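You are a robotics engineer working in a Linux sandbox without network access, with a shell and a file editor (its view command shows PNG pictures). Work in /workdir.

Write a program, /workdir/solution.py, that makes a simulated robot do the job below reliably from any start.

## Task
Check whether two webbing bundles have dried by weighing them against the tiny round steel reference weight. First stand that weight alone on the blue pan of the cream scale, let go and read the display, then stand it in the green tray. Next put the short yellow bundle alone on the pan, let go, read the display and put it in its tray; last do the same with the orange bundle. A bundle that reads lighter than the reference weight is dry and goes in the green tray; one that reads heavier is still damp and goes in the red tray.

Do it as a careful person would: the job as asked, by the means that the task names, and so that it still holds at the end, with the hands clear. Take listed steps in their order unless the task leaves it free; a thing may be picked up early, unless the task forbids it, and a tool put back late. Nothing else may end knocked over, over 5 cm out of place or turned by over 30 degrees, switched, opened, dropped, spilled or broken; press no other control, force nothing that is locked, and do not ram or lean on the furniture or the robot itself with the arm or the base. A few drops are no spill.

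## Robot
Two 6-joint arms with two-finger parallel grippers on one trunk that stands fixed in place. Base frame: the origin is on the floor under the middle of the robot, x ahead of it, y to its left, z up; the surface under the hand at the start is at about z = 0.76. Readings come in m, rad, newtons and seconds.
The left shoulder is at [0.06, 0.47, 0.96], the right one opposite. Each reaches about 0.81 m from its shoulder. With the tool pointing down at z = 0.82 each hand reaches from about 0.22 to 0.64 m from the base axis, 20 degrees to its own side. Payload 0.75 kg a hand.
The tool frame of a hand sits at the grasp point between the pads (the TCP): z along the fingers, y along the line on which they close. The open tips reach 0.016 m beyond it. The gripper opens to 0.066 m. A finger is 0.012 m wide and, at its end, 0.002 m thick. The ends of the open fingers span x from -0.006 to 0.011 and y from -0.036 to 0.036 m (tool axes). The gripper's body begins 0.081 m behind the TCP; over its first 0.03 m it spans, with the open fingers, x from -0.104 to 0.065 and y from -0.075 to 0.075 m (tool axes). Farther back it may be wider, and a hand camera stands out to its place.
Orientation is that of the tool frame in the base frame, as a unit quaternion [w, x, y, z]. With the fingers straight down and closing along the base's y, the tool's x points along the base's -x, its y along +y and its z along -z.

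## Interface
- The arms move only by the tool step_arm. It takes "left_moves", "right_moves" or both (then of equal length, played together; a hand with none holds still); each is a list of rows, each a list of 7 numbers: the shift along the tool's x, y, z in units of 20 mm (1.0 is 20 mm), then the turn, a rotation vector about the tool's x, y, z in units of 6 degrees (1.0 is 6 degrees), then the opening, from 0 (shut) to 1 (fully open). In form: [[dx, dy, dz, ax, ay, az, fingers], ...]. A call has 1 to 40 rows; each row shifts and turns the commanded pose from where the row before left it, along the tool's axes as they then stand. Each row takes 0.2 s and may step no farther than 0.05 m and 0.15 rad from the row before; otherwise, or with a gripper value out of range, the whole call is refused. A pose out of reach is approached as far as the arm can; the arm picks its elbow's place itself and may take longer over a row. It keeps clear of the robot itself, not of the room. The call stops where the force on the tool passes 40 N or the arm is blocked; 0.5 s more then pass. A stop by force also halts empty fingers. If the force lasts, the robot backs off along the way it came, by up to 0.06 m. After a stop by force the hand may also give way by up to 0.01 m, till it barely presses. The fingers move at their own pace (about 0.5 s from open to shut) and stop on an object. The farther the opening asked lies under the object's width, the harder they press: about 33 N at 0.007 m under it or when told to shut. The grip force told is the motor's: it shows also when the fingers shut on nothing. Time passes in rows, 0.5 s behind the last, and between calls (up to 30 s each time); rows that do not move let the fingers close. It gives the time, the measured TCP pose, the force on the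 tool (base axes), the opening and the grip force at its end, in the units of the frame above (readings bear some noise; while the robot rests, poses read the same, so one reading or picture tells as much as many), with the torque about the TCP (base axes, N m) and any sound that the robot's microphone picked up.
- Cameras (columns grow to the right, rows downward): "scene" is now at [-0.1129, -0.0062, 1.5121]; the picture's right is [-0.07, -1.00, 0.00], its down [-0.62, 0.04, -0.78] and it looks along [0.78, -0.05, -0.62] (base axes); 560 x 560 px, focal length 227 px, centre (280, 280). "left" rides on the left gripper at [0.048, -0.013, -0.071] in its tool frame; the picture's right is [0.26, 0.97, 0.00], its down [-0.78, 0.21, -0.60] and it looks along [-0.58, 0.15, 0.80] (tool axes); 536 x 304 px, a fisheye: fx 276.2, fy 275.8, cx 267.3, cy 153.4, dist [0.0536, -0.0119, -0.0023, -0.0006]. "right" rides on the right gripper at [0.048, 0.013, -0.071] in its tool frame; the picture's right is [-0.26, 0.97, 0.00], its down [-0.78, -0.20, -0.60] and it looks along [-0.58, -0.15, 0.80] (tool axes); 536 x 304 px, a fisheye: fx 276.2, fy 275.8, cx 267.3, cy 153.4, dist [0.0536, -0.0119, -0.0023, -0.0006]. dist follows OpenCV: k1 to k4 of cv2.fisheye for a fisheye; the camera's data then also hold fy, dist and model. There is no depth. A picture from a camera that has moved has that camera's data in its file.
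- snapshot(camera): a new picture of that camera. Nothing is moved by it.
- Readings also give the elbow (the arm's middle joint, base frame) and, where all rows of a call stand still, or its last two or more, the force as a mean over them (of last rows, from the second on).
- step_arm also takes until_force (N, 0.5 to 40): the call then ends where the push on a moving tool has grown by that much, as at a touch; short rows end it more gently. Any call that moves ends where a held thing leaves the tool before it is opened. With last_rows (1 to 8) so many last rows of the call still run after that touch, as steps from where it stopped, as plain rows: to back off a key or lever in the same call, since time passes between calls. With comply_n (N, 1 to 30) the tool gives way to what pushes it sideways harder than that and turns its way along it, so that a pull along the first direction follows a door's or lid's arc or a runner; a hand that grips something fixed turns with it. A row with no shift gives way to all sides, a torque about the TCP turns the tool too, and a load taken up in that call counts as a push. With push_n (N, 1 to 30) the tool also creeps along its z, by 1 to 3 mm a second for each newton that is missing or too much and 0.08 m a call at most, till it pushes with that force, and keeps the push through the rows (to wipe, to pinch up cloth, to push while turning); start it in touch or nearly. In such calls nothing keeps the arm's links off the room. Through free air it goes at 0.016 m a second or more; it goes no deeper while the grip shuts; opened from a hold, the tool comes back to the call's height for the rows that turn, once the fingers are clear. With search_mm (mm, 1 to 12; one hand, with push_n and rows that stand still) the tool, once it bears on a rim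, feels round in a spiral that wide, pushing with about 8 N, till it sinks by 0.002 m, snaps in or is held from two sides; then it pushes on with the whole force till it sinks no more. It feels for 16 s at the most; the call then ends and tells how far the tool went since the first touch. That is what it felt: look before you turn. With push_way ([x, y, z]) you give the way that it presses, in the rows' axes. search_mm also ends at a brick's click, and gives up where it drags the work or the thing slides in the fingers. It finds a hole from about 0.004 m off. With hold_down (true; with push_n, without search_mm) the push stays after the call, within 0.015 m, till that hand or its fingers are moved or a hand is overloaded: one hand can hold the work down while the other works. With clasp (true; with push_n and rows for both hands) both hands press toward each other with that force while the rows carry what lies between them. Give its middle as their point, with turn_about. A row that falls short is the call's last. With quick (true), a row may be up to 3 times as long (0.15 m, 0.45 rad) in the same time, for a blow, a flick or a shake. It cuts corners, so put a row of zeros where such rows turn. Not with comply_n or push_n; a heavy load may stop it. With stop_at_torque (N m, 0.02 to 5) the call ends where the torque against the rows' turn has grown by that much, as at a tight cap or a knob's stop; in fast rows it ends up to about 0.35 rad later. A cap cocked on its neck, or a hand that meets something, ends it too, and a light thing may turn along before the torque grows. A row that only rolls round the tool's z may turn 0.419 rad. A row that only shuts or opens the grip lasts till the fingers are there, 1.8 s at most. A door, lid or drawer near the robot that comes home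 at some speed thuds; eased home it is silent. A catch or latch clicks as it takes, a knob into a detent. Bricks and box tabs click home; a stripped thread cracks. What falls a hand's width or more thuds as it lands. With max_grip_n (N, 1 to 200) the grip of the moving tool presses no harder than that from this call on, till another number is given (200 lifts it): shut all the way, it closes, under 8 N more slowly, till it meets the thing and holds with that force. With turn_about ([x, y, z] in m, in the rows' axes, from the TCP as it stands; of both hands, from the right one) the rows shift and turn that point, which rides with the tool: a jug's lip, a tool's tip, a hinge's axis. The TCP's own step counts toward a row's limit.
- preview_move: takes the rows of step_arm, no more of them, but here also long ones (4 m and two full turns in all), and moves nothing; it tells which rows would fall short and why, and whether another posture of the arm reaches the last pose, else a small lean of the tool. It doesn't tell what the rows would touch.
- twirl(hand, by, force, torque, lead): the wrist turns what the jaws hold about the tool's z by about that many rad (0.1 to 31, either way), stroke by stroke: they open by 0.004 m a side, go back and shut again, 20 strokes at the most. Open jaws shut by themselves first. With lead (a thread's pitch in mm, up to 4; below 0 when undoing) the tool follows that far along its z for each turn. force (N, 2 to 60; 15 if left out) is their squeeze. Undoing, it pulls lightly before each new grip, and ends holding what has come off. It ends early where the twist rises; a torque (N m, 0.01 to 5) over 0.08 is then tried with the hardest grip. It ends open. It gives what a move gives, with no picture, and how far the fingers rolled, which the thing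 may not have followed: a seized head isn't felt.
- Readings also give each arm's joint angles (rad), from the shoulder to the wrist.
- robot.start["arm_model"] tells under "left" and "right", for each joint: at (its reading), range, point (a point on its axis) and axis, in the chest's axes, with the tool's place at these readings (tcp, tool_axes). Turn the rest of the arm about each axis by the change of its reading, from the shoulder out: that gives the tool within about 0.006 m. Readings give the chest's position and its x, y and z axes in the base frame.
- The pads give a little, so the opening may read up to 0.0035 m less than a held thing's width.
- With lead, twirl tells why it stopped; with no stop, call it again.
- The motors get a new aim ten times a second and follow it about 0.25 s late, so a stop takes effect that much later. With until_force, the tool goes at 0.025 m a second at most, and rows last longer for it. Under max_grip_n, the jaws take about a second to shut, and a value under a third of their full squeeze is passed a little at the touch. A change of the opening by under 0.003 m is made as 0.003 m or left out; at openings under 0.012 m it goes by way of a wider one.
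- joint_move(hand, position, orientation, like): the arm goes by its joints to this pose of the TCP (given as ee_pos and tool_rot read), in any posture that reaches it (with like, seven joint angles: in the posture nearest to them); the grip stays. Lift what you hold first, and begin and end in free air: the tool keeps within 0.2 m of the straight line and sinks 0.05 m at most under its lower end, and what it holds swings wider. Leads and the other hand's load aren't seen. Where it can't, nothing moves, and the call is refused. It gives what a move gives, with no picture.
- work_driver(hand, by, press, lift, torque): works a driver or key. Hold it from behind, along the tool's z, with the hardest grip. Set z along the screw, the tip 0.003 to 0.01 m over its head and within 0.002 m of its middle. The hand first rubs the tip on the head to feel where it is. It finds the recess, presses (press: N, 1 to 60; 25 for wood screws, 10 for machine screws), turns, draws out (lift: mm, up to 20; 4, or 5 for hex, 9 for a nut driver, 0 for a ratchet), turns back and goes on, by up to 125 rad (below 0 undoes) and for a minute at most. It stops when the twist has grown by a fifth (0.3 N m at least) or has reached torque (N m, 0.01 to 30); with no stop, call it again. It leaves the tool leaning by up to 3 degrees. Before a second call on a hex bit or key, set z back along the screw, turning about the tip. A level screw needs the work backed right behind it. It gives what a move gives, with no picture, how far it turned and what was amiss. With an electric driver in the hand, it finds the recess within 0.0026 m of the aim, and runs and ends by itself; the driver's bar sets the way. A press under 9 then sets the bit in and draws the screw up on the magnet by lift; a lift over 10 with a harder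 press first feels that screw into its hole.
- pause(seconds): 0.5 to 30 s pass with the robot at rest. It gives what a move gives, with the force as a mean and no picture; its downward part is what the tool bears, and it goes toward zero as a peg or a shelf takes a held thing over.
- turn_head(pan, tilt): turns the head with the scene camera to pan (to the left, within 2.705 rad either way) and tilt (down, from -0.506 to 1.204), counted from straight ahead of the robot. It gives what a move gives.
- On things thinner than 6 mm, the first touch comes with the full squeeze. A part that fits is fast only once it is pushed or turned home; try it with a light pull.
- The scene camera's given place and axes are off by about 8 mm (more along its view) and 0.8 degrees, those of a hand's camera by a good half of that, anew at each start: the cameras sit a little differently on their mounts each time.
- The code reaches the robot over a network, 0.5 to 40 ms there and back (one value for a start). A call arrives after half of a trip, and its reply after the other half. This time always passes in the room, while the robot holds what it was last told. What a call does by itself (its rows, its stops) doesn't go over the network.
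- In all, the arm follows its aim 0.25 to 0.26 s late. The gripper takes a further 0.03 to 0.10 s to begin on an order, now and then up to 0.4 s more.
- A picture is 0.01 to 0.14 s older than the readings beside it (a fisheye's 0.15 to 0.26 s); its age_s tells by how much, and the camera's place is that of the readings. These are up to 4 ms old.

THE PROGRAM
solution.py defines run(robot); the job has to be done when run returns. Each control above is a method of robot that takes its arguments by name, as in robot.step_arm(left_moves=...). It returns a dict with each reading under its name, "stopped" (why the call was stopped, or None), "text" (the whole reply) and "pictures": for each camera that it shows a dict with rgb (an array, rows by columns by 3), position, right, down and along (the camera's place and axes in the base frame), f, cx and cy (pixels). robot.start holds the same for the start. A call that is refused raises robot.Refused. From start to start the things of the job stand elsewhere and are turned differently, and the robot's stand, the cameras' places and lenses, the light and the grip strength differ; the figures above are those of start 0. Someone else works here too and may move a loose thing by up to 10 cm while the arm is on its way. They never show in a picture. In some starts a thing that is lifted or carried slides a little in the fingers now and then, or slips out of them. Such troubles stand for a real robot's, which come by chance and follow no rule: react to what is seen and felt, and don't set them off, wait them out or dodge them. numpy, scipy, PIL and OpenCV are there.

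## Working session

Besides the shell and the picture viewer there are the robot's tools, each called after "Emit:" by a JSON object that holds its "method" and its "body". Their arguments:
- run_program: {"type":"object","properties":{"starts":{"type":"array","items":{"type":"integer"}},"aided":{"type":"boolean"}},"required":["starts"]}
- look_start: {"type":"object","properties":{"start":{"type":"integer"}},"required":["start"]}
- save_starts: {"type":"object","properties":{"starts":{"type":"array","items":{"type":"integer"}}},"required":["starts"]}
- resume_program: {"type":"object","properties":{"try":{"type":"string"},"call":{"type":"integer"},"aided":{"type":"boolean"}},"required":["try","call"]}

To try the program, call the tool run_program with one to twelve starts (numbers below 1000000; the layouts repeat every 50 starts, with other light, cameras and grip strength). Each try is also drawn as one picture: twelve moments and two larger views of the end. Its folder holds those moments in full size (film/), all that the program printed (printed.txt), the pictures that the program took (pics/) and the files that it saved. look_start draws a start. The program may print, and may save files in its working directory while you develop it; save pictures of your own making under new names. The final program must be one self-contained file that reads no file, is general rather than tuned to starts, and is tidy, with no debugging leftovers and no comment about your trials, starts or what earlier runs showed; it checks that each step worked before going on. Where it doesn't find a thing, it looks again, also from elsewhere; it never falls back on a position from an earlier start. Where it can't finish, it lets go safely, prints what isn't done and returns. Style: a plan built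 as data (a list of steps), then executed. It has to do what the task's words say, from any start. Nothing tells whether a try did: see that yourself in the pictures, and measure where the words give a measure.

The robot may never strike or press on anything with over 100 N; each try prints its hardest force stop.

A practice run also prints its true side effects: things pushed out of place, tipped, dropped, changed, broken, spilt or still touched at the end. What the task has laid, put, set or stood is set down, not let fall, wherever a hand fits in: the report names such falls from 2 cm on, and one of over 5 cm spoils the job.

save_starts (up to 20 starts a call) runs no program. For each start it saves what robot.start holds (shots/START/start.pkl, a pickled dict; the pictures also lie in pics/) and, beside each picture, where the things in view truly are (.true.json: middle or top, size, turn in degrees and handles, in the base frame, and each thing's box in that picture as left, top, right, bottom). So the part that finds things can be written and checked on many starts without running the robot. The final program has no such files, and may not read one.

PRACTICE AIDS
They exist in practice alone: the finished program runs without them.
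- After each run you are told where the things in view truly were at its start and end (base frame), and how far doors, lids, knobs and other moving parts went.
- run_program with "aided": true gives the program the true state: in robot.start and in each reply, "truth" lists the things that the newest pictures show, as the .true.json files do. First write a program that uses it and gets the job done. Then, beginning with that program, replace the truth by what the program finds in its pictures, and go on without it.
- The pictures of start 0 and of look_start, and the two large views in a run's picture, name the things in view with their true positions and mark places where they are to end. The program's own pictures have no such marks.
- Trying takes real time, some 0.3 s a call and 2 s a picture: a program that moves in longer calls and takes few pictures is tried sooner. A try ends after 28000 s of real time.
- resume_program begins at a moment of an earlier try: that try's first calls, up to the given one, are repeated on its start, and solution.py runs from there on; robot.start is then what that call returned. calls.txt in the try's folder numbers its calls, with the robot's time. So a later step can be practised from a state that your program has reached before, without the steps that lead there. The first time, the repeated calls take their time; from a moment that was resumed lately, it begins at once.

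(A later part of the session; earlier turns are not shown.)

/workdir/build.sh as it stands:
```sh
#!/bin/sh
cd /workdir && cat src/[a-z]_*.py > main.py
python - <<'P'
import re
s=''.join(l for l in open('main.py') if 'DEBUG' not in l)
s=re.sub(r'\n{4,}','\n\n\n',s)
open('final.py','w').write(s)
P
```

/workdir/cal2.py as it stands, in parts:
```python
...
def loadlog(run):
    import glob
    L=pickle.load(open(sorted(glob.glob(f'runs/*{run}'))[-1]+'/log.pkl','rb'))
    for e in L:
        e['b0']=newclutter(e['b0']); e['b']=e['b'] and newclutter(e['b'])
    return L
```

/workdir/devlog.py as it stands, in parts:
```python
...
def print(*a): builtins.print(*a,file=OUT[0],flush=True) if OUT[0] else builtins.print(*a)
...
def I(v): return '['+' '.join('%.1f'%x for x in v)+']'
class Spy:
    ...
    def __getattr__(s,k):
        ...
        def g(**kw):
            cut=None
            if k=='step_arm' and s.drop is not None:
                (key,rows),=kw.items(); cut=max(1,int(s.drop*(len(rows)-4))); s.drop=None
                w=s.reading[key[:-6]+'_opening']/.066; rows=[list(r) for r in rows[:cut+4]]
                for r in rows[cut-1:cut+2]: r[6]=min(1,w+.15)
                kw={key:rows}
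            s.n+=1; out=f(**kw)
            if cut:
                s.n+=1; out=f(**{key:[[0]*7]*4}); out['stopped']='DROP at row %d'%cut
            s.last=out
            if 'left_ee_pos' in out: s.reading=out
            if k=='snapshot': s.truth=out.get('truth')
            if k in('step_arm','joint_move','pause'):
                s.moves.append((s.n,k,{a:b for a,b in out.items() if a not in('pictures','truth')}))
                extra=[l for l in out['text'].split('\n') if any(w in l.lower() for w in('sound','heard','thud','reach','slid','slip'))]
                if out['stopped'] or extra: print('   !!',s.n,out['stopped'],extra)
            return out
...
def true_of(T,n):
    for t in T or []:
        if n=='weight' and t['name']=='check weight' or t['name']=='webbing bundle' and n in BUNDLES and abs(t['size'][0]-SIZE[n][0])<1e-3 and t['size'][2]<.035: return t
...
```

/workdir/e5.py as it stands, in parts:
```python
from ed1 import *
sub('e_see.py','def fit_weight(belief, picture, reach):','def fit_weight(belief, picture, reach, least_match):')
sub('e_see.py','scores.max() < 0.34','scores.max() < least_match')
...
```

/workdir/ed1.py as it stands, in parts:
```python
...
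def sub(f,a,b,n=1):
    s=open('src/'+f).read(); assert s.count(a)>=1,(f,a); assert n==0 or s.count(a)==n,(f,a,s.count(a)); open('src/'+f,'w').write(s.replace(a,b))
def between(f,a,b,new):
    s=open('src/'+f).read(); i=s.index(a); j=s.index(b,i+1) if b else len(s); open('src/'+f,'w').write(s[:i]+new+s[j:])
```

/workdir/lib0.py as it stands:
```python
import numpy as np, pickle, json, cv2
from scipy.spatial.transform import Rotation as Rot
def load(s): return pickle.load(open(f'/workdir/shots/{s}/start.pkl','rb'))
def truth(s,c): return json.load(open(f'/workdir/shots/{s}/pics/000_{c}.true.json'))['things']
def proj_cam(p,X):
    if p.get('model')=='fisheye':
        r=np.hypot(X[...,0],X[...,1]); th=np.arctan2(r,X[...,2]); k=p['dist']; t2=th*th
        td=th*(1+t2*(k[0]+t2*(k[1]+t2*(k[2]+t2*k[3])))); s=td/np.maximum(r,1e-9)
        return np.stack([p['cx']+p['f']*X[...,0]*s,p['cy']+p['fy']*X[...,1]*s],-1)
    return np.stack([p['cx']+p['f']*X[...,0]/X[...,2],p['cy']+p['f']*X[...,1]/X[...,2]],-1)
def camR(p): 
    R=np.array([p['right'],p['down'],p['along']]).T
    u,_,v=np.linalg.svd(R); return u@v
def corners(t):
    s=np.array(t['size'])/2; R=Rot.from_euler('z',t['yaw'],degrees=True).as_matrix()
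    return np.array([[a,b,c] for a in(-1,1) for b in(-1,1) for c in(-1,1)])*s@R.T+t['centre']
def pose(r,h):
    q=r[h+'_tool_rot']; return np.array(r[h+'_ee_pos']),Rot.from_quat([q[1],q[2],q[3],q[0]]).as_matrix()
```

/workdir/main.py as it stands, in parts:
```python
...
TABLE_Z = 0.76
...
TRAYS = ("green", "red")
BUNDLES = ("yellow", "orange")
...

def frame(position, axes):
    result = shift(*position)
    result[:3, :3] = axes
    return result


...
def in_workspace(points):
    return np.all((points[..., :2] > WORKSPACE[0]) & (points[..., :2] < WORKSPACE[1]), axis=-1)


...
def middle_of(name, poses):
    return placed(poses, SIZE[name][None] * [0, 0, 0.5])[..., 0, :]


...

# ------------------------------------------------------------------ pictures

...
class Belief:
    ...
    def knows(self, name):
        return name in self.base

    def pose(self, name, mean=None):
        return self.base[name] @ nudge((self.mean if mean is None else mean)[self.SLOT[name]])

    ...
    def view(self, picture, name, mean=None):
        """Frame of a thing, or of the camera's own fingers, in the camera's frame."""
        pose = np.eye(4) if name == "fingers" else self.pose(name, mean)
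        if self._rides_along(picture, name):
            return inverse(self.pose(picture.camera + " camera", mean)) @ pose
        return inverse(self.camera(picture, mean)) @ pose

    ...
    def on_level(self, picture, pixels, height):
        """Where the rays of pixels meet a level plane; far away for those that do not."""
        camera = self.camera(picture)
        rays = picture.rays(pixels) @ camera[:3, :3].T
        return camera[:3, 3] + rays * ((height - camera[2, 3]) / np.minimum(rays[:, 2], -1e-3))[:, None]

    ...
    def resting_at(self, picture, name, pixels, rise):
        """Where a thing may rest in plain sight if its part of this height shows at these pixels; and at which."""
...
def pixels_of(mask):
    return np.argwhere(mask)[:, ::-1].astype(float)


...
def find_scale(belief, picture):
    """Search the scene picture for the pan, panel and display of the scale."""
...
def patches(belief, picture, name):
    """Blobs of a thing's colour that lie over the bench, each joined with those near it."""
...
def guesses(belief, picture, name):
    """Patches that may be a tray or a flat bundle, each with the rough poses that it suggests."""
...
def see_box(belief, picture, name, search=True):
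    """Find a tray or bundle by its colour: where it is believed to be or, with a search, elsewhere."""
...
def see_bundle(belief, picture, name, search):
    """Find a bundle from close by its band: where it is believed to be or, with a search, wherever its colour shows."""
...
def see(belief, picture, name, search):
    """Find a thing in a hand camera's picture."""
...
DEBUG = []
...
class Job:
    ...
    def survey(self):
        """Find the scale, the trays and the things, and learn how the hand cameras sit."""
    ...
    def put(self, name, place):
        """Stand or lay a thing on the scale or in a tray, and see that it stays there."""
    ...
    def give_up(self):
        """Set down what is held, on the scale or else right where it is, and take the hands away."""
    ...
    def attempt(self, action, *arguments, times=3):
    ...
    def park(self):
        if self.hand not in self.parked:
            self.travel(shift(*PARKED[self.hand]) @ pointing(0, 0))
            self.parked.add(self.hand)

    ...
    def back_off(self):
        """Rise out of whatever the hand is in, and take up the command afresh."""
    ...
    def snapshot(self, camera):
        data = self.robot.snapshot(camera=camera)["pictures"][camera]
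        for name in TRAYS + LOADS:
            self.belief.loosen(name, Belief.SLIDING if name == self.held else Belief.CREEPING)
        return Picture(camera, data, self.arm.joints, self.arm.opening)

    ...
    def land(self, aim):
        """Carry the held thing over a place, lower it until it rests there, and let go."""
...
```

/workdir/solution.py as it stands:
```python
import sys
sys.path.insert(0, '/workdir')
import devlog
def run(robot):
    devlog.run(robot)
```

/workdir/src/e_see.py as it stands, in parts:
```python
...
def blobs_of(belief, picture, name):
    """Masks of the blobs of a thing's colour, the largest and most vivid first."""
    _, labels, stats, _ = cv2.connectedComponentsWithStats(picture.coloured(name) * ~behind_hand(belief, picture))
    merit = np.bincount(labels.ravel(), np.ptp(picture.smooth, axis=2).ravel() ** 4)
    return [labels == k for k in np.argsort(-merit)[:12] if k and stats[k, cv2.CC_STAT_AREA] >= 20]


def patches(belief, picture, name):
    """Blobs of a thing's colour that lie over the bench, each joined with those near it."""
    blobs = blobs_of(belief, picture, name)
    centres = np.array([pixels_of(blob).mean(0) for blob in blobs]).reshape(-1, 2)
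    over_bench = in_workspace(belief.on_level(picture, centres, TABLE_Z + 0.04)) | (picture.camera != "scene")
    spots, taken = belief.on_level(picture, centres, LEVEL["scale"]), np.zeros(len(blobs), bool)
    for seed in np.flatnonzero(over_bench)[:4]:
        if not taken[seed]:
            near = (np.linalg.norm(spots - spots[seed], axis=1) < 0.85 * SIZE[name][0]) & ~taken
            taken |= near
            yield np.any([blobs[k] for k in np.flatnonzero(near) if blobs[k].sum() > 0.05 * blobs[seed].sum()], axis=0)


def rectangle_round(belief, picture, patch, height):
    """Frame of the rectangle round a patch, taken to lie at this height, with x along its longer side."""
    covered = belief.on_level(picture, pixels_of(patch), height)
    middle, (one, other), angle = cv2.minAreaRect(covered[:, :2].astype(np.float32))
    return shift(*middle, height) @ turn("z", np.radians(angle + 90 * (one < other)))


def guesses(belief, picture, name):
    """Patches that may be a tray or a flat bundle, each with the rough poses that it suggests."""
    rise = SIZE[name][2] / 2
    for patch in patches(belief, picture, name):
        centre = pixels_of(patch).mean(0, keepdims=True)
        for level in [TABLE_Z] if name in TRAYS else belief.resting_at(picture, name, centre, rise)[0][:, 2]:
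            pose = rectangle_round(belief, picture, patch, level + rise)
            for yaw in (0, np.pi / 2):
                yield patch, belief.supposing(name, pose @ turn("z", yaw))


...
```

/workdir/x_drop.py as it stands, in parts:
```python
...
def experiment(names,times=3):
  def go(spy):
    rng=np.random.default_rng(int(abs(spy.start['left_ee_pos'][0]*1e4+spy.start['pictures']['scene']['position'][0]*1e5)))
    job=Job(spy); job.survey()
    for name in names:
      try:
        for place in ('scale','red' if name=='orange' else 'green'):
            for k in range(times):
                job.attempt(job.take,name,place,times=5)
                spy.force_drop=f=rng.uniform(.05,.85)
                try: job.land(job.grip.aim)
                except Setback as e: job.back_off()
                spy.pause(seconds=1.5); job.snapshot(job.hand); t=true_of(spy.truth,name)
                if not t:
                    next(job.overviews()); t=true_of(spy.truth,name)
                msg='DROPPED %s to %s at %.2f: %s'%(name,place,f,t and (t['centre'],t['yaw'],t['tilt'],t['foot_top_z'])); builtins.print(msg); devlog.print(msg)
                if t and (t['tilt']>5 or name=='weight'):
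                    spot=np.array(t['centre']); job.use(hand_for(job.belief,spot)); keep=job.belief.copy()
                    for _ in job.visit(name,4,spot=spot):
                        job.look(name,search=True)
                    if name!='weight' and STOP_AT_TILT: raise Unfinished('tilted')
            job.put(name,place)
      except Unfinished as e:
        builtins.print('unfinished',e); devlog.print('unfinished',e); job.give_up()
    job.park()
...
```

View /workdir/v/m.png

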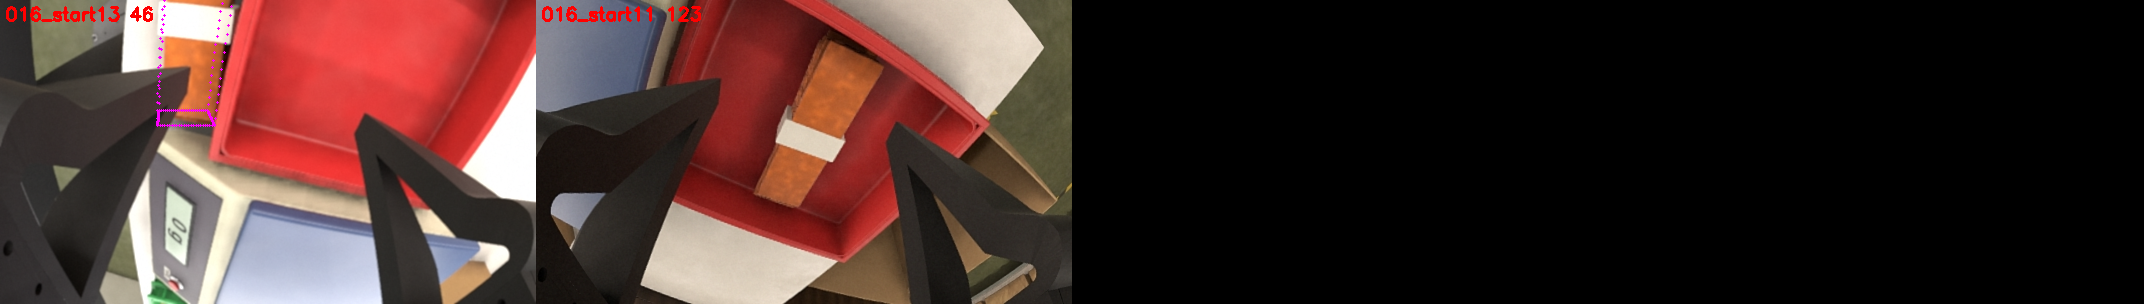

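```bash
cd /workdir; cat > /tmp/t.py <<'P'
import sys; sys.path.insert(0,'/workdir')
from cal2 import *
from devlog import true_of,I
e=loadlog('016_start11')[123]; p=e['p']; b=e['b0']; n='orange'; print(true_of(e['truth'],n)['centre'], b.knows(n) and middle_of(n,b.pose(n)), middle_of(n,e['b'].pose(n)))
for patch,g in guesses(b,p,n): print(patch.sum(),g.pose(n)[:3,3],np.linalg.norm(g.view(p,n)[:3,3]))
print(see_bundle(b,p,n,True),DEBUG)
for patch in patches(b,p,n): print(patch.sum(), b.resting_at(p,n,pixels_of(patch).mean(0,keepdims=True),.015))
for t in TRAYS: b=see(b,p,t,False) or b
DEBUG.clear(); print(see_bundle(b,p,n,True),DEBUG)
P
python /tmp/t.py; grep -n "look12[1-4] " runs/016_start11/dev.txt
```

```text
[0.516, 0.336, 0.779] [0.508 0.33  0.779] [0.517 0.339 0.779]
8840 [0.528 0.28  0.764] 0.2788790455666281
8840 [0.528 0.28  0.764] 0.2788790455666281
None [('o', 0.016, 0.27, True), ('o', 0.065, 0.26, False), ('o', 0.065, 0.25, False)]
8840 (array([[0.496, 0.331, 0.764]]), array([0]))
None [('o', 0.016, 0.27, True), ('o', 0.065, 0.26, False), ('o', 0.065, 0.24, False)]
329: #416   look121 orange ok change [-0.2 3.4 0.4] [-0.9 -0.2 0.1] true-err [-1.8 1.1 0.9] z0.809 0.6 [('o', 0.016, 0.78, True)] 0.5s
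337: #425   look123 orange ok change [-12.8 -3.3 0.3] [0.6 -0.4 156.3] true-err [0.8 3.3 0.0] z0.779 0.0 [('o', 0.016, 0.27, True), ('o', 0.065, 0.89, True)] 0.7s
338: #427   look124 orange ok change [0.1 -0.0 0.1] [0.0 -0.1 -0.0] true-err [1.0 3.2 0.1] z0.779 0.0 [('o', 0.016, 0.89, True)] 0.2s
```

```bash
cd /workdir; cat > /tmp/e.py <<'P'
import sys; sys.path.insert(0,'/workdir')
from ed1 import *
between('e_see.py','def patches(','def rectangle_round(','''def patches(belief, picture, name):
    """Blobs of a thing's colour that lie over the bench, each joined with those close by that are about as vivid."""
    vividness = np.ptp(picture.smooth, axis=2)
    blobs = [blob for blob in blobs_of(belief, picture, name) if picture.camera != "scene"
             or in_workspace(belief.on_level(picture, pixels_of(blob), TABLE_Z + 0.04).mean(0))]
    while blobs:
        seed = blobs[0]
        close = cv2.distanceTransform(np.uint8(~seed), cv2.DIST_L2, 3) < np.sqrt(seed.sum()) + 3
        yield np.any([blob for blob in blobs if close[blob].any() and blob.sum() > 0.05 * seed.sum()
                      and vividness[blob].mean() > 0.5 * vividness[seed].mean()], axis=0)
        blobs = [blob for blob in blobs if not close[blob].any()]


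''')
sub('e_see.py','    for patch in patches(belief, picture, name):\n        centre','    for patch in islice(patches(belief, picture, name), 4):\n        centre')
P
python /tmp/e.py; ./build.sh; cat t_see.py; (python t_lean.py t 016_start13 016_start15 016_start16 016_start17 016_start18 | cut -c1-110 > /tmp/a.txt &  python t_see.py | tail -20; wait; cat /tmp/a.txt)
```

```text
# t_see.py RUN... : replay every logged look through the present perception, from the logged prior and from no prior
from cal2 import *
import glob,sys,time
from devlog import true_of,I
def fix(b,e):
    b=b.copy(); b.clutter=e.get('crates') or getattr(b,'clutter',[]); return b
for run in sys.argv[1:]:
  L=pickle.load(open(sorted(glob.glob(f'runs/*{run}'))[-1]+'/log.pkl','rb'))
  for i,e in enumerate(L[:80]):
    n=e['name']; p=e['p']
    if n not in LOADS: continue
    b=fix(e['b0'],e); out=''; t=true_of(e['truth'],n)
    for mode in (0,1):
        if mode:
            if e['held']: continue
            b=b.copy(); b.forget(n)
        DEBUG.clear(); t0=time.time(); r=see(b,p,n,not e['held'])
        s='FAIL'
        if r:
            P=r.pose(n); P=forward(p.camera,p.joints+r.joint_errors(p.camera))@P if e['held'] else P
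            s=I((middle_of(n,P)-t['centre'])*1e3) if t else 'NOTRUTH'; s+=' top' if r.toppled(n) else ''
        out+=' | %s %s %.1fs'%(s,DEBUG[-2:],time.time()-t0)
    print(run[-2:],i,n[:3],'H'*bool(e['held']),'T' if t else '-',out)
016_start13 52 orange tilt 40 NONE 3.8s 28,0.64,-0.06:118
016_start13 53 orange tilt 40 NONE 2.3s 15,0.66,0.29:90 30,0.79,0.30:-2
016_start13 54 orange tilt 40 err [-2.5 -5.1 -1.7] yaw -1 pitch -39 roll -2 lean 1 side 0 4.4s 4,0.94,1.03:-2 
016_start13 55 orange tilt 40 err [-3.8 3.4 -0.4] yaw 2 pitch -38 roll -1 lean 1 side 0 3.9s 5,0.93,1.03:-1
016_start15 10 yellow tilt 47 err [5.8 1.3 2.6] yaw -1 pitch 20 roll 43 lean 1 side 0 3.9s 3,0.84,0.74:43 4,0.
016_start15 11 yellow tilt 47 err [0.5 4.2 3.2] yaw -0 pitch 17 roll 44 lean 1 side 0 4.3s 4,0.83,0.79:44 4,0.
016_start15 12 yellow tilt 47 err [-4.7 4.4 -0.7] yaw -2 pitch 16 roll 68 lean 1 side 1 3.6s 3,0.76,0.82:46 7,
016_start15 13 yellow tilt 47 err [-23.3 4.9 -33.4] yaw 2 pitch 0 roll -0 lean 0 side 0 0.6s 
016_start16 22 yellow tilt 30 err [-8.8 14.3 -4.0] yaw -1 pitch 25 roll 20 lean 1 side 0 3.7s 6,0.80,0.64:83 7
016_start16 23 yellow tilt 30 err [21.2 18.3 -2.5] yaw 3 pitch 27 roll 19 lean 1 side 0 3.6s 5,0.54,0.37:104 6
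016_start16 24 yellow tilt 30 err [-5.1 9.6 2.0] yaw 2 pitch 25 roll 5 lean 1 side 0 4.0s 4,0.80,0.79:5 5,0.78
016_start16 25 yellow tilt 30 err [4.2 6.0 6.5] yaw 1 pitch 25 roll -2 lean 1 side 0 3.5s 6,0.91,0.89:-2 6,0.8
016_start16 95 orange tilt 157 err [0.9 4.8 4.0] yaw 1 pitch -23 roll 2 lean 1 side 0 4.4s 7,0.95,0.97:2 8,0.9
016_start16 96 orange tilt 157 err [1.9 -0.1 5.7] yaw -2 pitch -22 roll 22 lean 1 side 0 5.5s 9,0.80,0.68:22 9
016_start16 97 orange tilt 157 err [-5.6 -3.0 -2.1] yaw -1 pitch -26 roll -4 lean 1 side 0 5.0s 6,0.78,0.78:15
016_start16 98 orange tilt 157 err [-3.7 0.2 -7.1] yaw -1 pitch -21 roll -4 lean 1 side 0 4.8s 2,0.85,0.92:-2 
016_start18 10 yellow tilt 38 err [4.5 3.2 8.7] yaw -0 pitch -41 roll 2 lean 1 side 0 3.3s 4,0.94,1.04:2 7,0.9
016_start18 11 yellow tilt 38 err [0.2 4.7 5.3] yaw 1 pitch 40 roll 9 lean 1 side 0 3.9s 5,0.79,0.63:144 8,0.8
016_start18 12 yellow tilt 38 err [-7.7 0.1 3.1] yaw 1 pitch -40 roll 3 lean 1 side 0 3.7s 19,0.83,0.57:3 19,0
016_start18 13 yellow tilt 38 err [-2.5 3.7 -2.3] yaw -0 pitch -38 roll 2 lean 1 side 0 4.0s 11,0.71,0.63:2 17
016_start18 77 orange tilt 90 err [-4.8 -11.9 -0.0] yaw 0 pitch -0 roll 90 lean 0 side 1 4.6s 8,0.64,0.67:74 8
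016_start18 78 orange tilt 90 NONE 4.2s 21,0.63,-0.07:29
016_start18 79 orange tilt 90 err [-6.5 -6.5 0.0] yaw -4 pitch -0 roll 90 lean 0 side 1 3.9s 4,0.80,0.95:91 5,
016_start18 80 orange tilt 90 err [-0.5 -1.2 0.0] yaw 1 pitch -0 roll 90 lean 0 side 1 3.3s 3,0.90,0.94:96 5,0
```

```bash
cd /workdir; cat t_plan.py; cat > t_scene.py <<'P'
from cal2 import *
from devlog import true_of,I
import glob
bad=0
for d in sorted(glob.glob('runs/01[1-9]*')+glob.glob('runs/0[2-9]*')):
    try: L=loadlog(d[5:])
    except Exception as x: continue
    e=L[0]; p=e['p']
    if p.camera!='scene' or not e['truth']: continue
    b=find_scale(e['b0'],p); s=''
    for n in TRAYS+BUNDLES:
        r=see_box(b,p,n); b=r or b
        if not r: s+=' MISS '+n
        elif n in BUNDLES:
            t=true_of(e['truth'],n); s+=' '+I((middle_of(n,b.pose(n))-t['centre'])[:2]*1e3) if t else ' nt'
    print(d,s)
P
python t_scene.py & python t_lean.py f 017_start14 017_start27 017_start4 017_start54 016_start11 016_start17 016_start15 | cut -c1-130; wait
```

```text
from main import *
import main,json,time,sys
from dev import find
np.set_printoptions(suppress=True,precision=3,linewidth=200)
def world(s):
    T=sum([json.load(open(f'shots/{s}/pics/000_{c}.true.json'))['things'] for c in ('scene','left','right')],[]); b=Belief()
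    for n,tn in (('green','green pass tray'),('red','red reject tray')):
        t=find(T,tn)['top']; b.reset(n,shift(t[0],t[1],.76),np.full(6,3e-4))
    t=find(T,'counting scale pan')['top']; b.reset('scale',shift(t[0]-.055,t[1],.76),np.full(6,3e-4)); dy=t[1]-.043
    for n,L in (('yellow',.154),('orange',.19)):
        t=find(T,'webbing bundle',L); b.reset(n,shift(*t['centre'][:2],.76)@turn('z',np.radians(t['yaw'])),np.full(6,3e-4))
    t=find(T,'check weight'); b.reset('weight',shift(*t['centre'][:2],.76),np.full(6,3e-4))
    b.clutter=[(shift(.658,-.45+dy,.76),np.array([.2,.6,.12])),(shift(.5,-.28+dy-.66,.76),np.array([.52,.4,.12]))]
    return b
def descr(T):
    z=T[:3,2]; x=-T[:3,0]; h=np.arctan2(x[1],x[0]); l=(turn('z',-h)@T)[:3,2]
    return '%s hd%4.0f tilt%3.0f roll%3.0f'%(T[:3,3],np.degrees(h),np.degrees(np.arctan2(l[0],-l[2])),np.degrees(np.arcsin(T[2,1])))
def step(b,n,pl,quiet=False):
    used=Counter()
    for k in range(5):
        t=time.time(); hf='left' if b.pose(pl)[1,3]>b.pose('scale')[1,3] else 'right'
        g=best_grip(b,n,{a:c*(1+used[a]) for a,c in ways_to(b,n,pl).items()})
        if not g: print('  ',n,pl,'NONE',b.pose(n)[:3,3],b.pose(n)[:3,2],round(time.time()-t,1)); return None
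        L=Landing(b,n,g.aim); P=b.pose(n)@g.tool; c,sp=L.best(g.hand,g.tool,g.opening); F=floor_of(b,g.aim.place)[0]; Q=F@sp@g.tool; used[g.aim]+=1
        gp=Surroundings(b,n,b.pose(n)[:3,3]).gap(P,g.opening)
        if not quiet: print('  ',n[:3],pl[:3],g.aim.place[:3]+'*'*len(g.aim.takers),g.hand[0],'C%.1f'%g.cost,descr(P),'op%.0f clr%3.0f off%3.0f'%(g.opening*1e3,gp*1e3,g.tool[0,3]*1e3),'q6 %.1f'%joints_for(g.hand,P)[5],'->',descr(Q),'c%.1f clr%.0f'%(c,1e3*L.around.gap(Q,g.opening)),np.round(joints_for(g.hand,Q)[2:],1),'%.1fs'%(time.time()-t))
        b=b.supposing(n,F@sp)
        if b.covers(pl,b.pose(n)[:3,3]) and not b.toppled(n): return b
    print('LOOP')
if __name__=='__main__':
  for s in map(int,sys.argv[2:]):
    b=world(s); print(s,end=''); mode=sys.argv[1]
    if mode=='y':
        for n in BUNDLES: step(b,n,'scale')
    elif mode in 'nx':
        for n,pl in [('weight','scale'),('weight','green'),('yellow','scale'),('yellow','green' if mode=='n' else 'red'),('orange','scale'),('orange','red' if mode=='n' else 'green')]: b=step(b,n,pl) or b
    else:
        rng=np.random.default_rng(s)
        for k in range(4):
            p={'t':b.pose('weight')[:2,3]+rng.uniform(-.04,.04,2),'p':b.pose('scale')[:2,3]+[.03,0]+rng.uniform(-.08,.08,2),'g':b.pose('green')[:2,3]+rng.uniform(-.08,.08,2)}[mode]
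            step(b.supposing('weight',shift(*p,0)@turn('z',rng.uniform(0,6.28))@TOPPLED),'weight',{'t':'scale','p':['scale','green'][k%2],'g':'green'}[mode])
runs/011_start14  [24.2 -5.1] [23.6 -3.5]
runs/011_start20  [1.3 12.2] [0.3 10.6]
runs/011_start27  [8.2 7.3] [3.0 8.5]
runs/011_start9  [9.3 5.7] [10.0 6.7]
runs/012_start12  [10.0 9.2] [5.4 9.5]
runs/012_start14  [22.5 -4.0] [22.6 -5.2]
runs/012_start27  [8.2 7.3] [3.0 8.5]
runs/012_start28  [13.0 7.6] [3.0 11.1]
runs/012_start30  [-1.7 2.5] [-10.7 2.8]
runs/012_start33  [-11.7 11.7] [-1.9 11.3]
runs/012_start41  [1.1 -0.4] [-7.1 1.7]
runs/012_start5  [11.8 -6.1] [6.0 -2.9]
runs/014_start1006  [16.9 8.5] [12.0 6.5]
runs/014_start1010  [18.8 6.1] [11.9 4.3]
runs/016_start11  [7.3 7.9] [2.5 5.4]
runs/016_start13  [2.5 9.3] [-1.9 7.7]
runs/016_start15  [-0.2 4.8] [1.6 6.6]
runs/016_start16  [10.0 6.8] [10.7 8.1]
runs/016_start17  MISS yellow [1.9 2.2]
runs/016_start18  [-6.1 8.7] [2.9 8.8]
runs/017_start14  [24.2 -5.1] [23.6 -3.5]
runs/017_start27  [9.4 5.7] [3.6 7.8]
runs/017_start4  [4.7 3.8] [-0.7 1.5]
runs/017_start54  [-1.8 -3.2] [-1.3 0.5]
runs/017_start64  [1.2 -6.6] [-3.2 -4.7]
```

```bash
cd /workdir; cat > x_drop2.py <<'P'
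# drop a thing mid-carry, then let the normal code recover; again and again
import sys
sys.path.insert(0, '/workdir')
import devlog, builtins
from devlog import I,true_of
from main import *
def experiment(steps):
  def go(spy):
    rng=np.random.default_rng(int(abs(spy.start['left_ee_pos'][0]*1e4+spy.start['pictures']['scene']['position'][0]*1e5)))
    job=Job(spy); job.survey()
    for name,place in steps:
      try:
        job.attempt(job.take,name,place,times=5)
        spy.force_drop=f=rng.uniform(.05,.85)
        try: job.land(job.grip.aim)
        except Setback as e: job.back_off()
        spy.pause(seconds=1.5); job.snapshot(job.hand); t=true_of(spy.truth,name)
        msg='DROPPED #%d %s to %s at %.2f: %s'%(spy.n,name,place,f,t and (t['centre'],t['yaw'],t['tilt'])); builtins.print(msg); devlog.print(msg)
        job.put(name,place)
      except Unfinished as e:
        builtins.print('unfinished',e); devlog.print('unfinished',e); job.give_up()
        if name=='weight': break
    job.park()
  return go
def run(robot):
    devlog.run(robot,experiment([('weight','scale'),('weight','green')]*2))
P
cp x_drop2.py solution.py
```

```text
(no output)
```

Emit:
{"method": "run_program", "body": {"starts": [1,2,3,5], "aided": true}}

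```text
start 1: the program ran to its end; ended at 138 s after 92 calls; force stops 0; side effects: check weight tipped; check weight was dropped, not set down; check weight was let fall 16 cm into its place; picture: runs/018_start1/film.png
truly, at the start (base frame, m): check weight middle [0.362, -0.484, 0.78], turned 131.0 degrees; counting scale pan top [0.58, 0.042, 0.864], turned -90.0 degrees; green pass tray top [0.45, -0.28, 0.764], turned 90.0 degrees; webbing bundle middle [0.495, -0.493, 0.772], turned 96.0 degrees; webbing bundle middle [0.327, 0.332, 0.775], turned 86.0 degrees; red reject tray top [0.52, 0.33, 0.764], turned 90.0 degrees; counting scale tare button middle [0.383, -0.048, 0.829], slid to -0.0 (shut 0.0, open 0.004); pass tray middle [0.45, -0.28, 0.79], turned 90.0 degrees; counting scale middle [0.525, 0.042, 0.812], turned -90.0 degrees; webbing bundle middle [0.679, -0.28, 0.864], turned 92.0 degrees; webbing bundle middle [0.679, -0.28, 0.784], turned 90.0 degrees
truly, at the end (base frame, m): check weight middle [0.52, -0.368, 0.776], turned 19.0 degrees; counting scale pan top [0.58, 0.042, 0.864], turned -90.0 degrees; green pass tray top [0.449, -0.283, 0.764], turned 89.0 degrees; webbing bundle middle [0.495, -0.493, 0.772], turned 96.0 degrees; webbing bundle middle [0.327, 0.332, 0.775], turned 86.0 degrees; red reject tray top [0.52, 0.33, 0.764], turned 90.0 degrees; pass tray middle [0.449, -0.283, 0.79], turned 89.0 degrees; reject tray middle [0.52, 0.33, 0.79], turned 90.0 degrees
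truly, parts that move: counting scale tare button slides from 0 (shut) to 4 (open) mm: -0 at the start, -0 to -0 on the way, -0 at the end
DROPPED #42 weight to scale at 0.62: ([0.52, -0.368, 0.776], 19.0, 90)
setback: no hand can take weight from where it lies
setback: no hand can take weight from where it lies
setback: no hand can take weight from where it lies
setback: no hand can take weight from where it lies
setback: no hand can take weight from where it lies
setback: no hand can take weight from where it lies
setback: no hand can take weight from where it lies
setback: no hand can take weight from where it lies
unfinished no hand can take weight from where it lies
calls 92 pictures 30 time 137.8

start 2: the program ran to its end; ended at 144 s after 92 calls; force stops 0; side effects: check weight tipped; check weight was dropped, not set down; picture: runs/018_start2/film.png
truly, at the start (base frame, m): check weight middle [0.34, -0.494, 0.78], turned -92.0 degrees; counting scale pan top [0.58, 0.043, 0.864], turned -90.0 degrees; green pass tray top [0.45, -0.28, 0.764], turned 90.0 degrees; webbing bundle middle [0.488, -0.499, 0.772], turned 58.0 degrees; webbing bundle middle [0.347, 0.342, 0.775], turned 87.0 degrees; red reject tray top [0.52, 0.33, 0.764], turned 90.0 degrees; counting scale tare button middle [0.383, -0.047, 0.829], slid to -0.0 (shut 0.0, open 0.004); pass tray middle [0.45, -0.28, 0.79], turned 90.0 degrees; counting scale middle [0.525, 0.043, 0.812], turned -90.0 degrees; webbing bundle middle [0.679, -0.28, 0.864], turned 92.0 degrees
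truly, at the end (base frame, m): check weight middle [0.536, -0.298, 0.776], turned 34.0 degrees; counting scale pan top [0.58, 0.043, 0.864], turned -90.0 degrees; green pass tray top [0.45, -0.286, 0.764], turned 89.0 degrees; webbing bundle middle [0.488, -0.499, 0.772], turned 58.0 degrees; webbing bundle middle [0.347, 0.342, 0.775], turned 87.0 degrees; red reject tray top [0.52, 0.33, 0.764], turned 90.0 degrees; pass tray middle [0.45, -0.286, 0.79], turned 89.0 degrees; reject tray middle [0.52, 0.33, 0.79], turned 90.0 degrees
truly, parts that move: counting scale tare button slides from 0 (shut) to 4 (open) mm: -0 at the start, -0 to -0 on the way, -0 at the end
DROPPED #42 weight to scale at 0.63: ([0.536, -0.298, 0.776], 34.0, 90)
setback: no hand can take weight from where it lies
setback: no hand can take weight from where it lies
setback: no hand can take weight from where it lies
setback: no hand can take weight from where it lies
setback: no hand can take weight from where it lies
setback: no hand can take weight from where it lies
setback: no hand can take weight from where it lies
setback: no hand can take weight from where it lies
unfinished no hand can take weight from where it lies
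calls 92 pictures 30 time 144.1

start 3: the program ran to its end; ended at 516 s after 266 calls; force stops 0; side effects: check weight was dropped, not set down; check weight was let fall 15 cm into its place; picture: runs/018_start3/film.png
truly, at the start (base frame, m): check weight middle [0.357, -0.461, 0.78], turned -13.0 degrees; counting scale pan top [0.58, 0.042, 0.864], turned -90.0 degrees; green pass tray top [0.45, -0.28, 0.764], turned 90.0 degrees; webbing bundle middle [0.475, -0.455, 0.772], turned 170.0 degrees; webbing bundle middle [0.324, 0.341, 0.775], turned -100.0 degrees; red reject tray top [0.52, 0.33, 0.764], turned 90.0 degrees; counting scale tare button middle [0.383, -0.048, 0.829], slid to -0.0 (shut 0.0, open 0.004); pass tray middle [0.45, -0.28, 0.79], turned 90.0 degrees; counting scale middle [0.525, 0.042, 0.812], turned -90.0 degrees; webbing bundle middle [0.679, -0.28, 0.864], turned 92.0 degrees; reject tray middle [0.52, 0.33, 0.79], turned 90.0 degrees; webbing bundle middle [0.679, -0.28, 0.784], turned 90.0 degrees
truly, at the end (base frame, m): check weight middle [0.48, -0.134, 0.78], turned -75.0 degrees; counting scale pan top [0.58, 0.043, 0.864], turned -90.0 degrees; green pass tray top [0.45, -0.28, 0.764], turned 90.0 degrees; webbing bundle middle [0.479, -0.455, 0.772], turned 170.0 degrees; webbing bundle middle [0.324, 0.341, 0.775], turned -100.0 degrees; red reject tray top [0.52, 0.33, 0.764], turned 90.0 degrees; pass tray middle [0.45, -0.28, 0.79], turned 90.0 degrees; reject tray middle [0.52, 0.33, 0.79], turned 90.0 degrees
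truly, parts that move: counting scale tare button slides from 0 (shut) to 4 (open) mm: -0 at the start, -0 to -0 on the way, -0 at the end
DROPPED #42 weight to scale at 0.28: ([0.357, -0.526, 0.772], -128.0, 90)
weight: set down, scale
DROPPED #111 weight to green at 0.81: ([0.48, -0.134, 0.78], -75.0, 0)
setback: weight is not seen where it was
setback: weight is not seen where it was
setback: weight is not seen where it was
setback: no hand can take weight from where it lies
setback: no hand can take weight from where it lies
setback: no hand can take weight from where it lies
setback: no hand can take weight from where it lies
setback: no hand can take weight from where it lies
unfinished no hand can take weight from where it lies
calls 266 pictures 92 time 516.1

start 5: the program ran to its end; ended at 924 s after 463 calls; force stops 0; side effects: check weight tipped; check weight on the floor; check weight was dropped, not set down; picture: runs/018_start5/film.png
truly, at the start (base frame, m): check weight middle [0.364, -0.472, 0.78], turned 178.0 degrees; counting scale pan top [0.58, 0.043, 0.864], turned -90.0 degrees; green pass tray top [0.45, -0.28, 0.764], turned 90.0 degrees; webbing bundle middle [0.467, -0.484, 0.772], turned 139.0 degrees; webbing bundle middle [0.353, 0.422, 0.775], turned -84.0 degrees; red reject tray top [0.52, 0.33, 0.764], turned 90.0 degrees; counting scale tare button middle [0.383, -0.047, 0.829], slid to -0.0 (shut 0.0, open 0.004); pass tray middle [0.45, -0.28, 0.79], turned 90.0 degrees; counting scale middle [0.525, 0.043, 0.812], turned -90.0 degrees; webbing bundle middle [0.679, -0.28, 0.864], turned 92.0 degrees; reject tray middle [0.52, 0.33, 0.79], turned 90.0 degrees; webbing bundle middle [0.679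, -0.28, 0.784], turned 90.0 degrees
truly, at the end (base frame, m): check weight middle [0.315, -0.115, 0.012], turned 37.0 degrees; counting scale pan top [0.58, 0.043, 0.864], turned -90.0 degrees; green pass tray top [0.457, -0.29, 0.764], turned 89.0 degrees; webbing bundle middle [0.467, -0.484, 0.772], turned 140.0 degrees; webbing bundle middle [0.353, 0.422, 0.775], turned -84.0 degrees; red reject tray top [0.52, 0.33, 0.764], turned 90.0 degrees; pass tray middle [0.457, -0.29, 0.79], turned 89.0 degrees; reject tray middle [0.52, 0.33, 0.79], turned 90.0 degrees
truly, parts that move: counting scale tare button slides from 0 (shut) to 4 (open) mm: -0 at the start, -0 to -0 on the way, -0 at the end
DROPPED #42 weight to scale at 0.66: ([0.475, -0.31, 0.776], -1.0, 90)
weight: set down, scale
DROPPED #105 weight to green at 0.37: ([0.512, -0.085, 0.884], 164.0, 0)
setback: the right hand met something on its way down
weight: set down, green
DROPPED #208 weight to scale at 0.26: ([0.449, -0.21, 0.784], -152.0, 0)
weight: set down, scale
DROPPED #265 weight to green at 0.28: ([0.315, -0.115, 0.012], 37.0, 90)
unfinished weight is not to be seen
calls 463 pictures 161 time 924.0
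```

```bash
cd /workdir; ls runs/012_start27 runs/018_start1; cat runs/012_start27/printed.txt | tail -12; grep -l "slipped" runs/*/printed.txt; grep -n "slipped" runs/01[1-57]*/printed.txt runs/00*/printed.txt; tail -5 runs/012_start27/calls.txt
```

```text
runs/012_start27:
arm.pkl
calls.txt
dev.txt
film
film.png
log.pkl
pics
printed.txt
solution.py

runs/018_start1:
arm.pkl
calls.txt
dev.txt
film
film.png
log.pkl
pics
printed.txt
solution.py
weight: reads 100 g
setback: weight has slipped out of the fingers
setback: the right hand met something on its way down
setback: weight is no longer where it was
setback: weight is no longer where it was
setback: a finger met something on the way down to weight
setback: a finger met something on the way down to weight
setback: weight is no longer where it was
setback: weight is no longer where it was
setback: weight is no longer where it was
Stopped: weight is no longer where it was. Not done: put weight green; put yellow scale; read yellow; sort yellow; put orange scale; read orange; sort orange; finish
calls 186 pictures 53 time 379.2
runs/009_start14/printed.txt
runs/009_start27/printed.txt
runs/009_start4/printed.txt
runs/011_start14/printed.txt
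runs/012_start14/printed.txt
runs/012_start27/printed.txt
runs/011_start14/printed.txt:4:setback: yellow has slipped out of the fingers
runs/012_start14/printed.txt:3:setback: weight has slipped out of the fingers
runs/012_start27/printed.txt:3:setback: weight has slipped out of the fingers
runs/009_start14/printed.txt:29:setback: weight has slipped out of the fingers
runs/009_start27/printed.txt:63:setback: weight has slipped out of the fingers
runs/009_start4/printed.txt:81:setback: yellow has slipped out of the fingers
182 369.9 s step_arm
183 369.9 s snapshot
184 372.7 s step_arm
185 373.5 s joint_move
186 379.2 s step_arm
```

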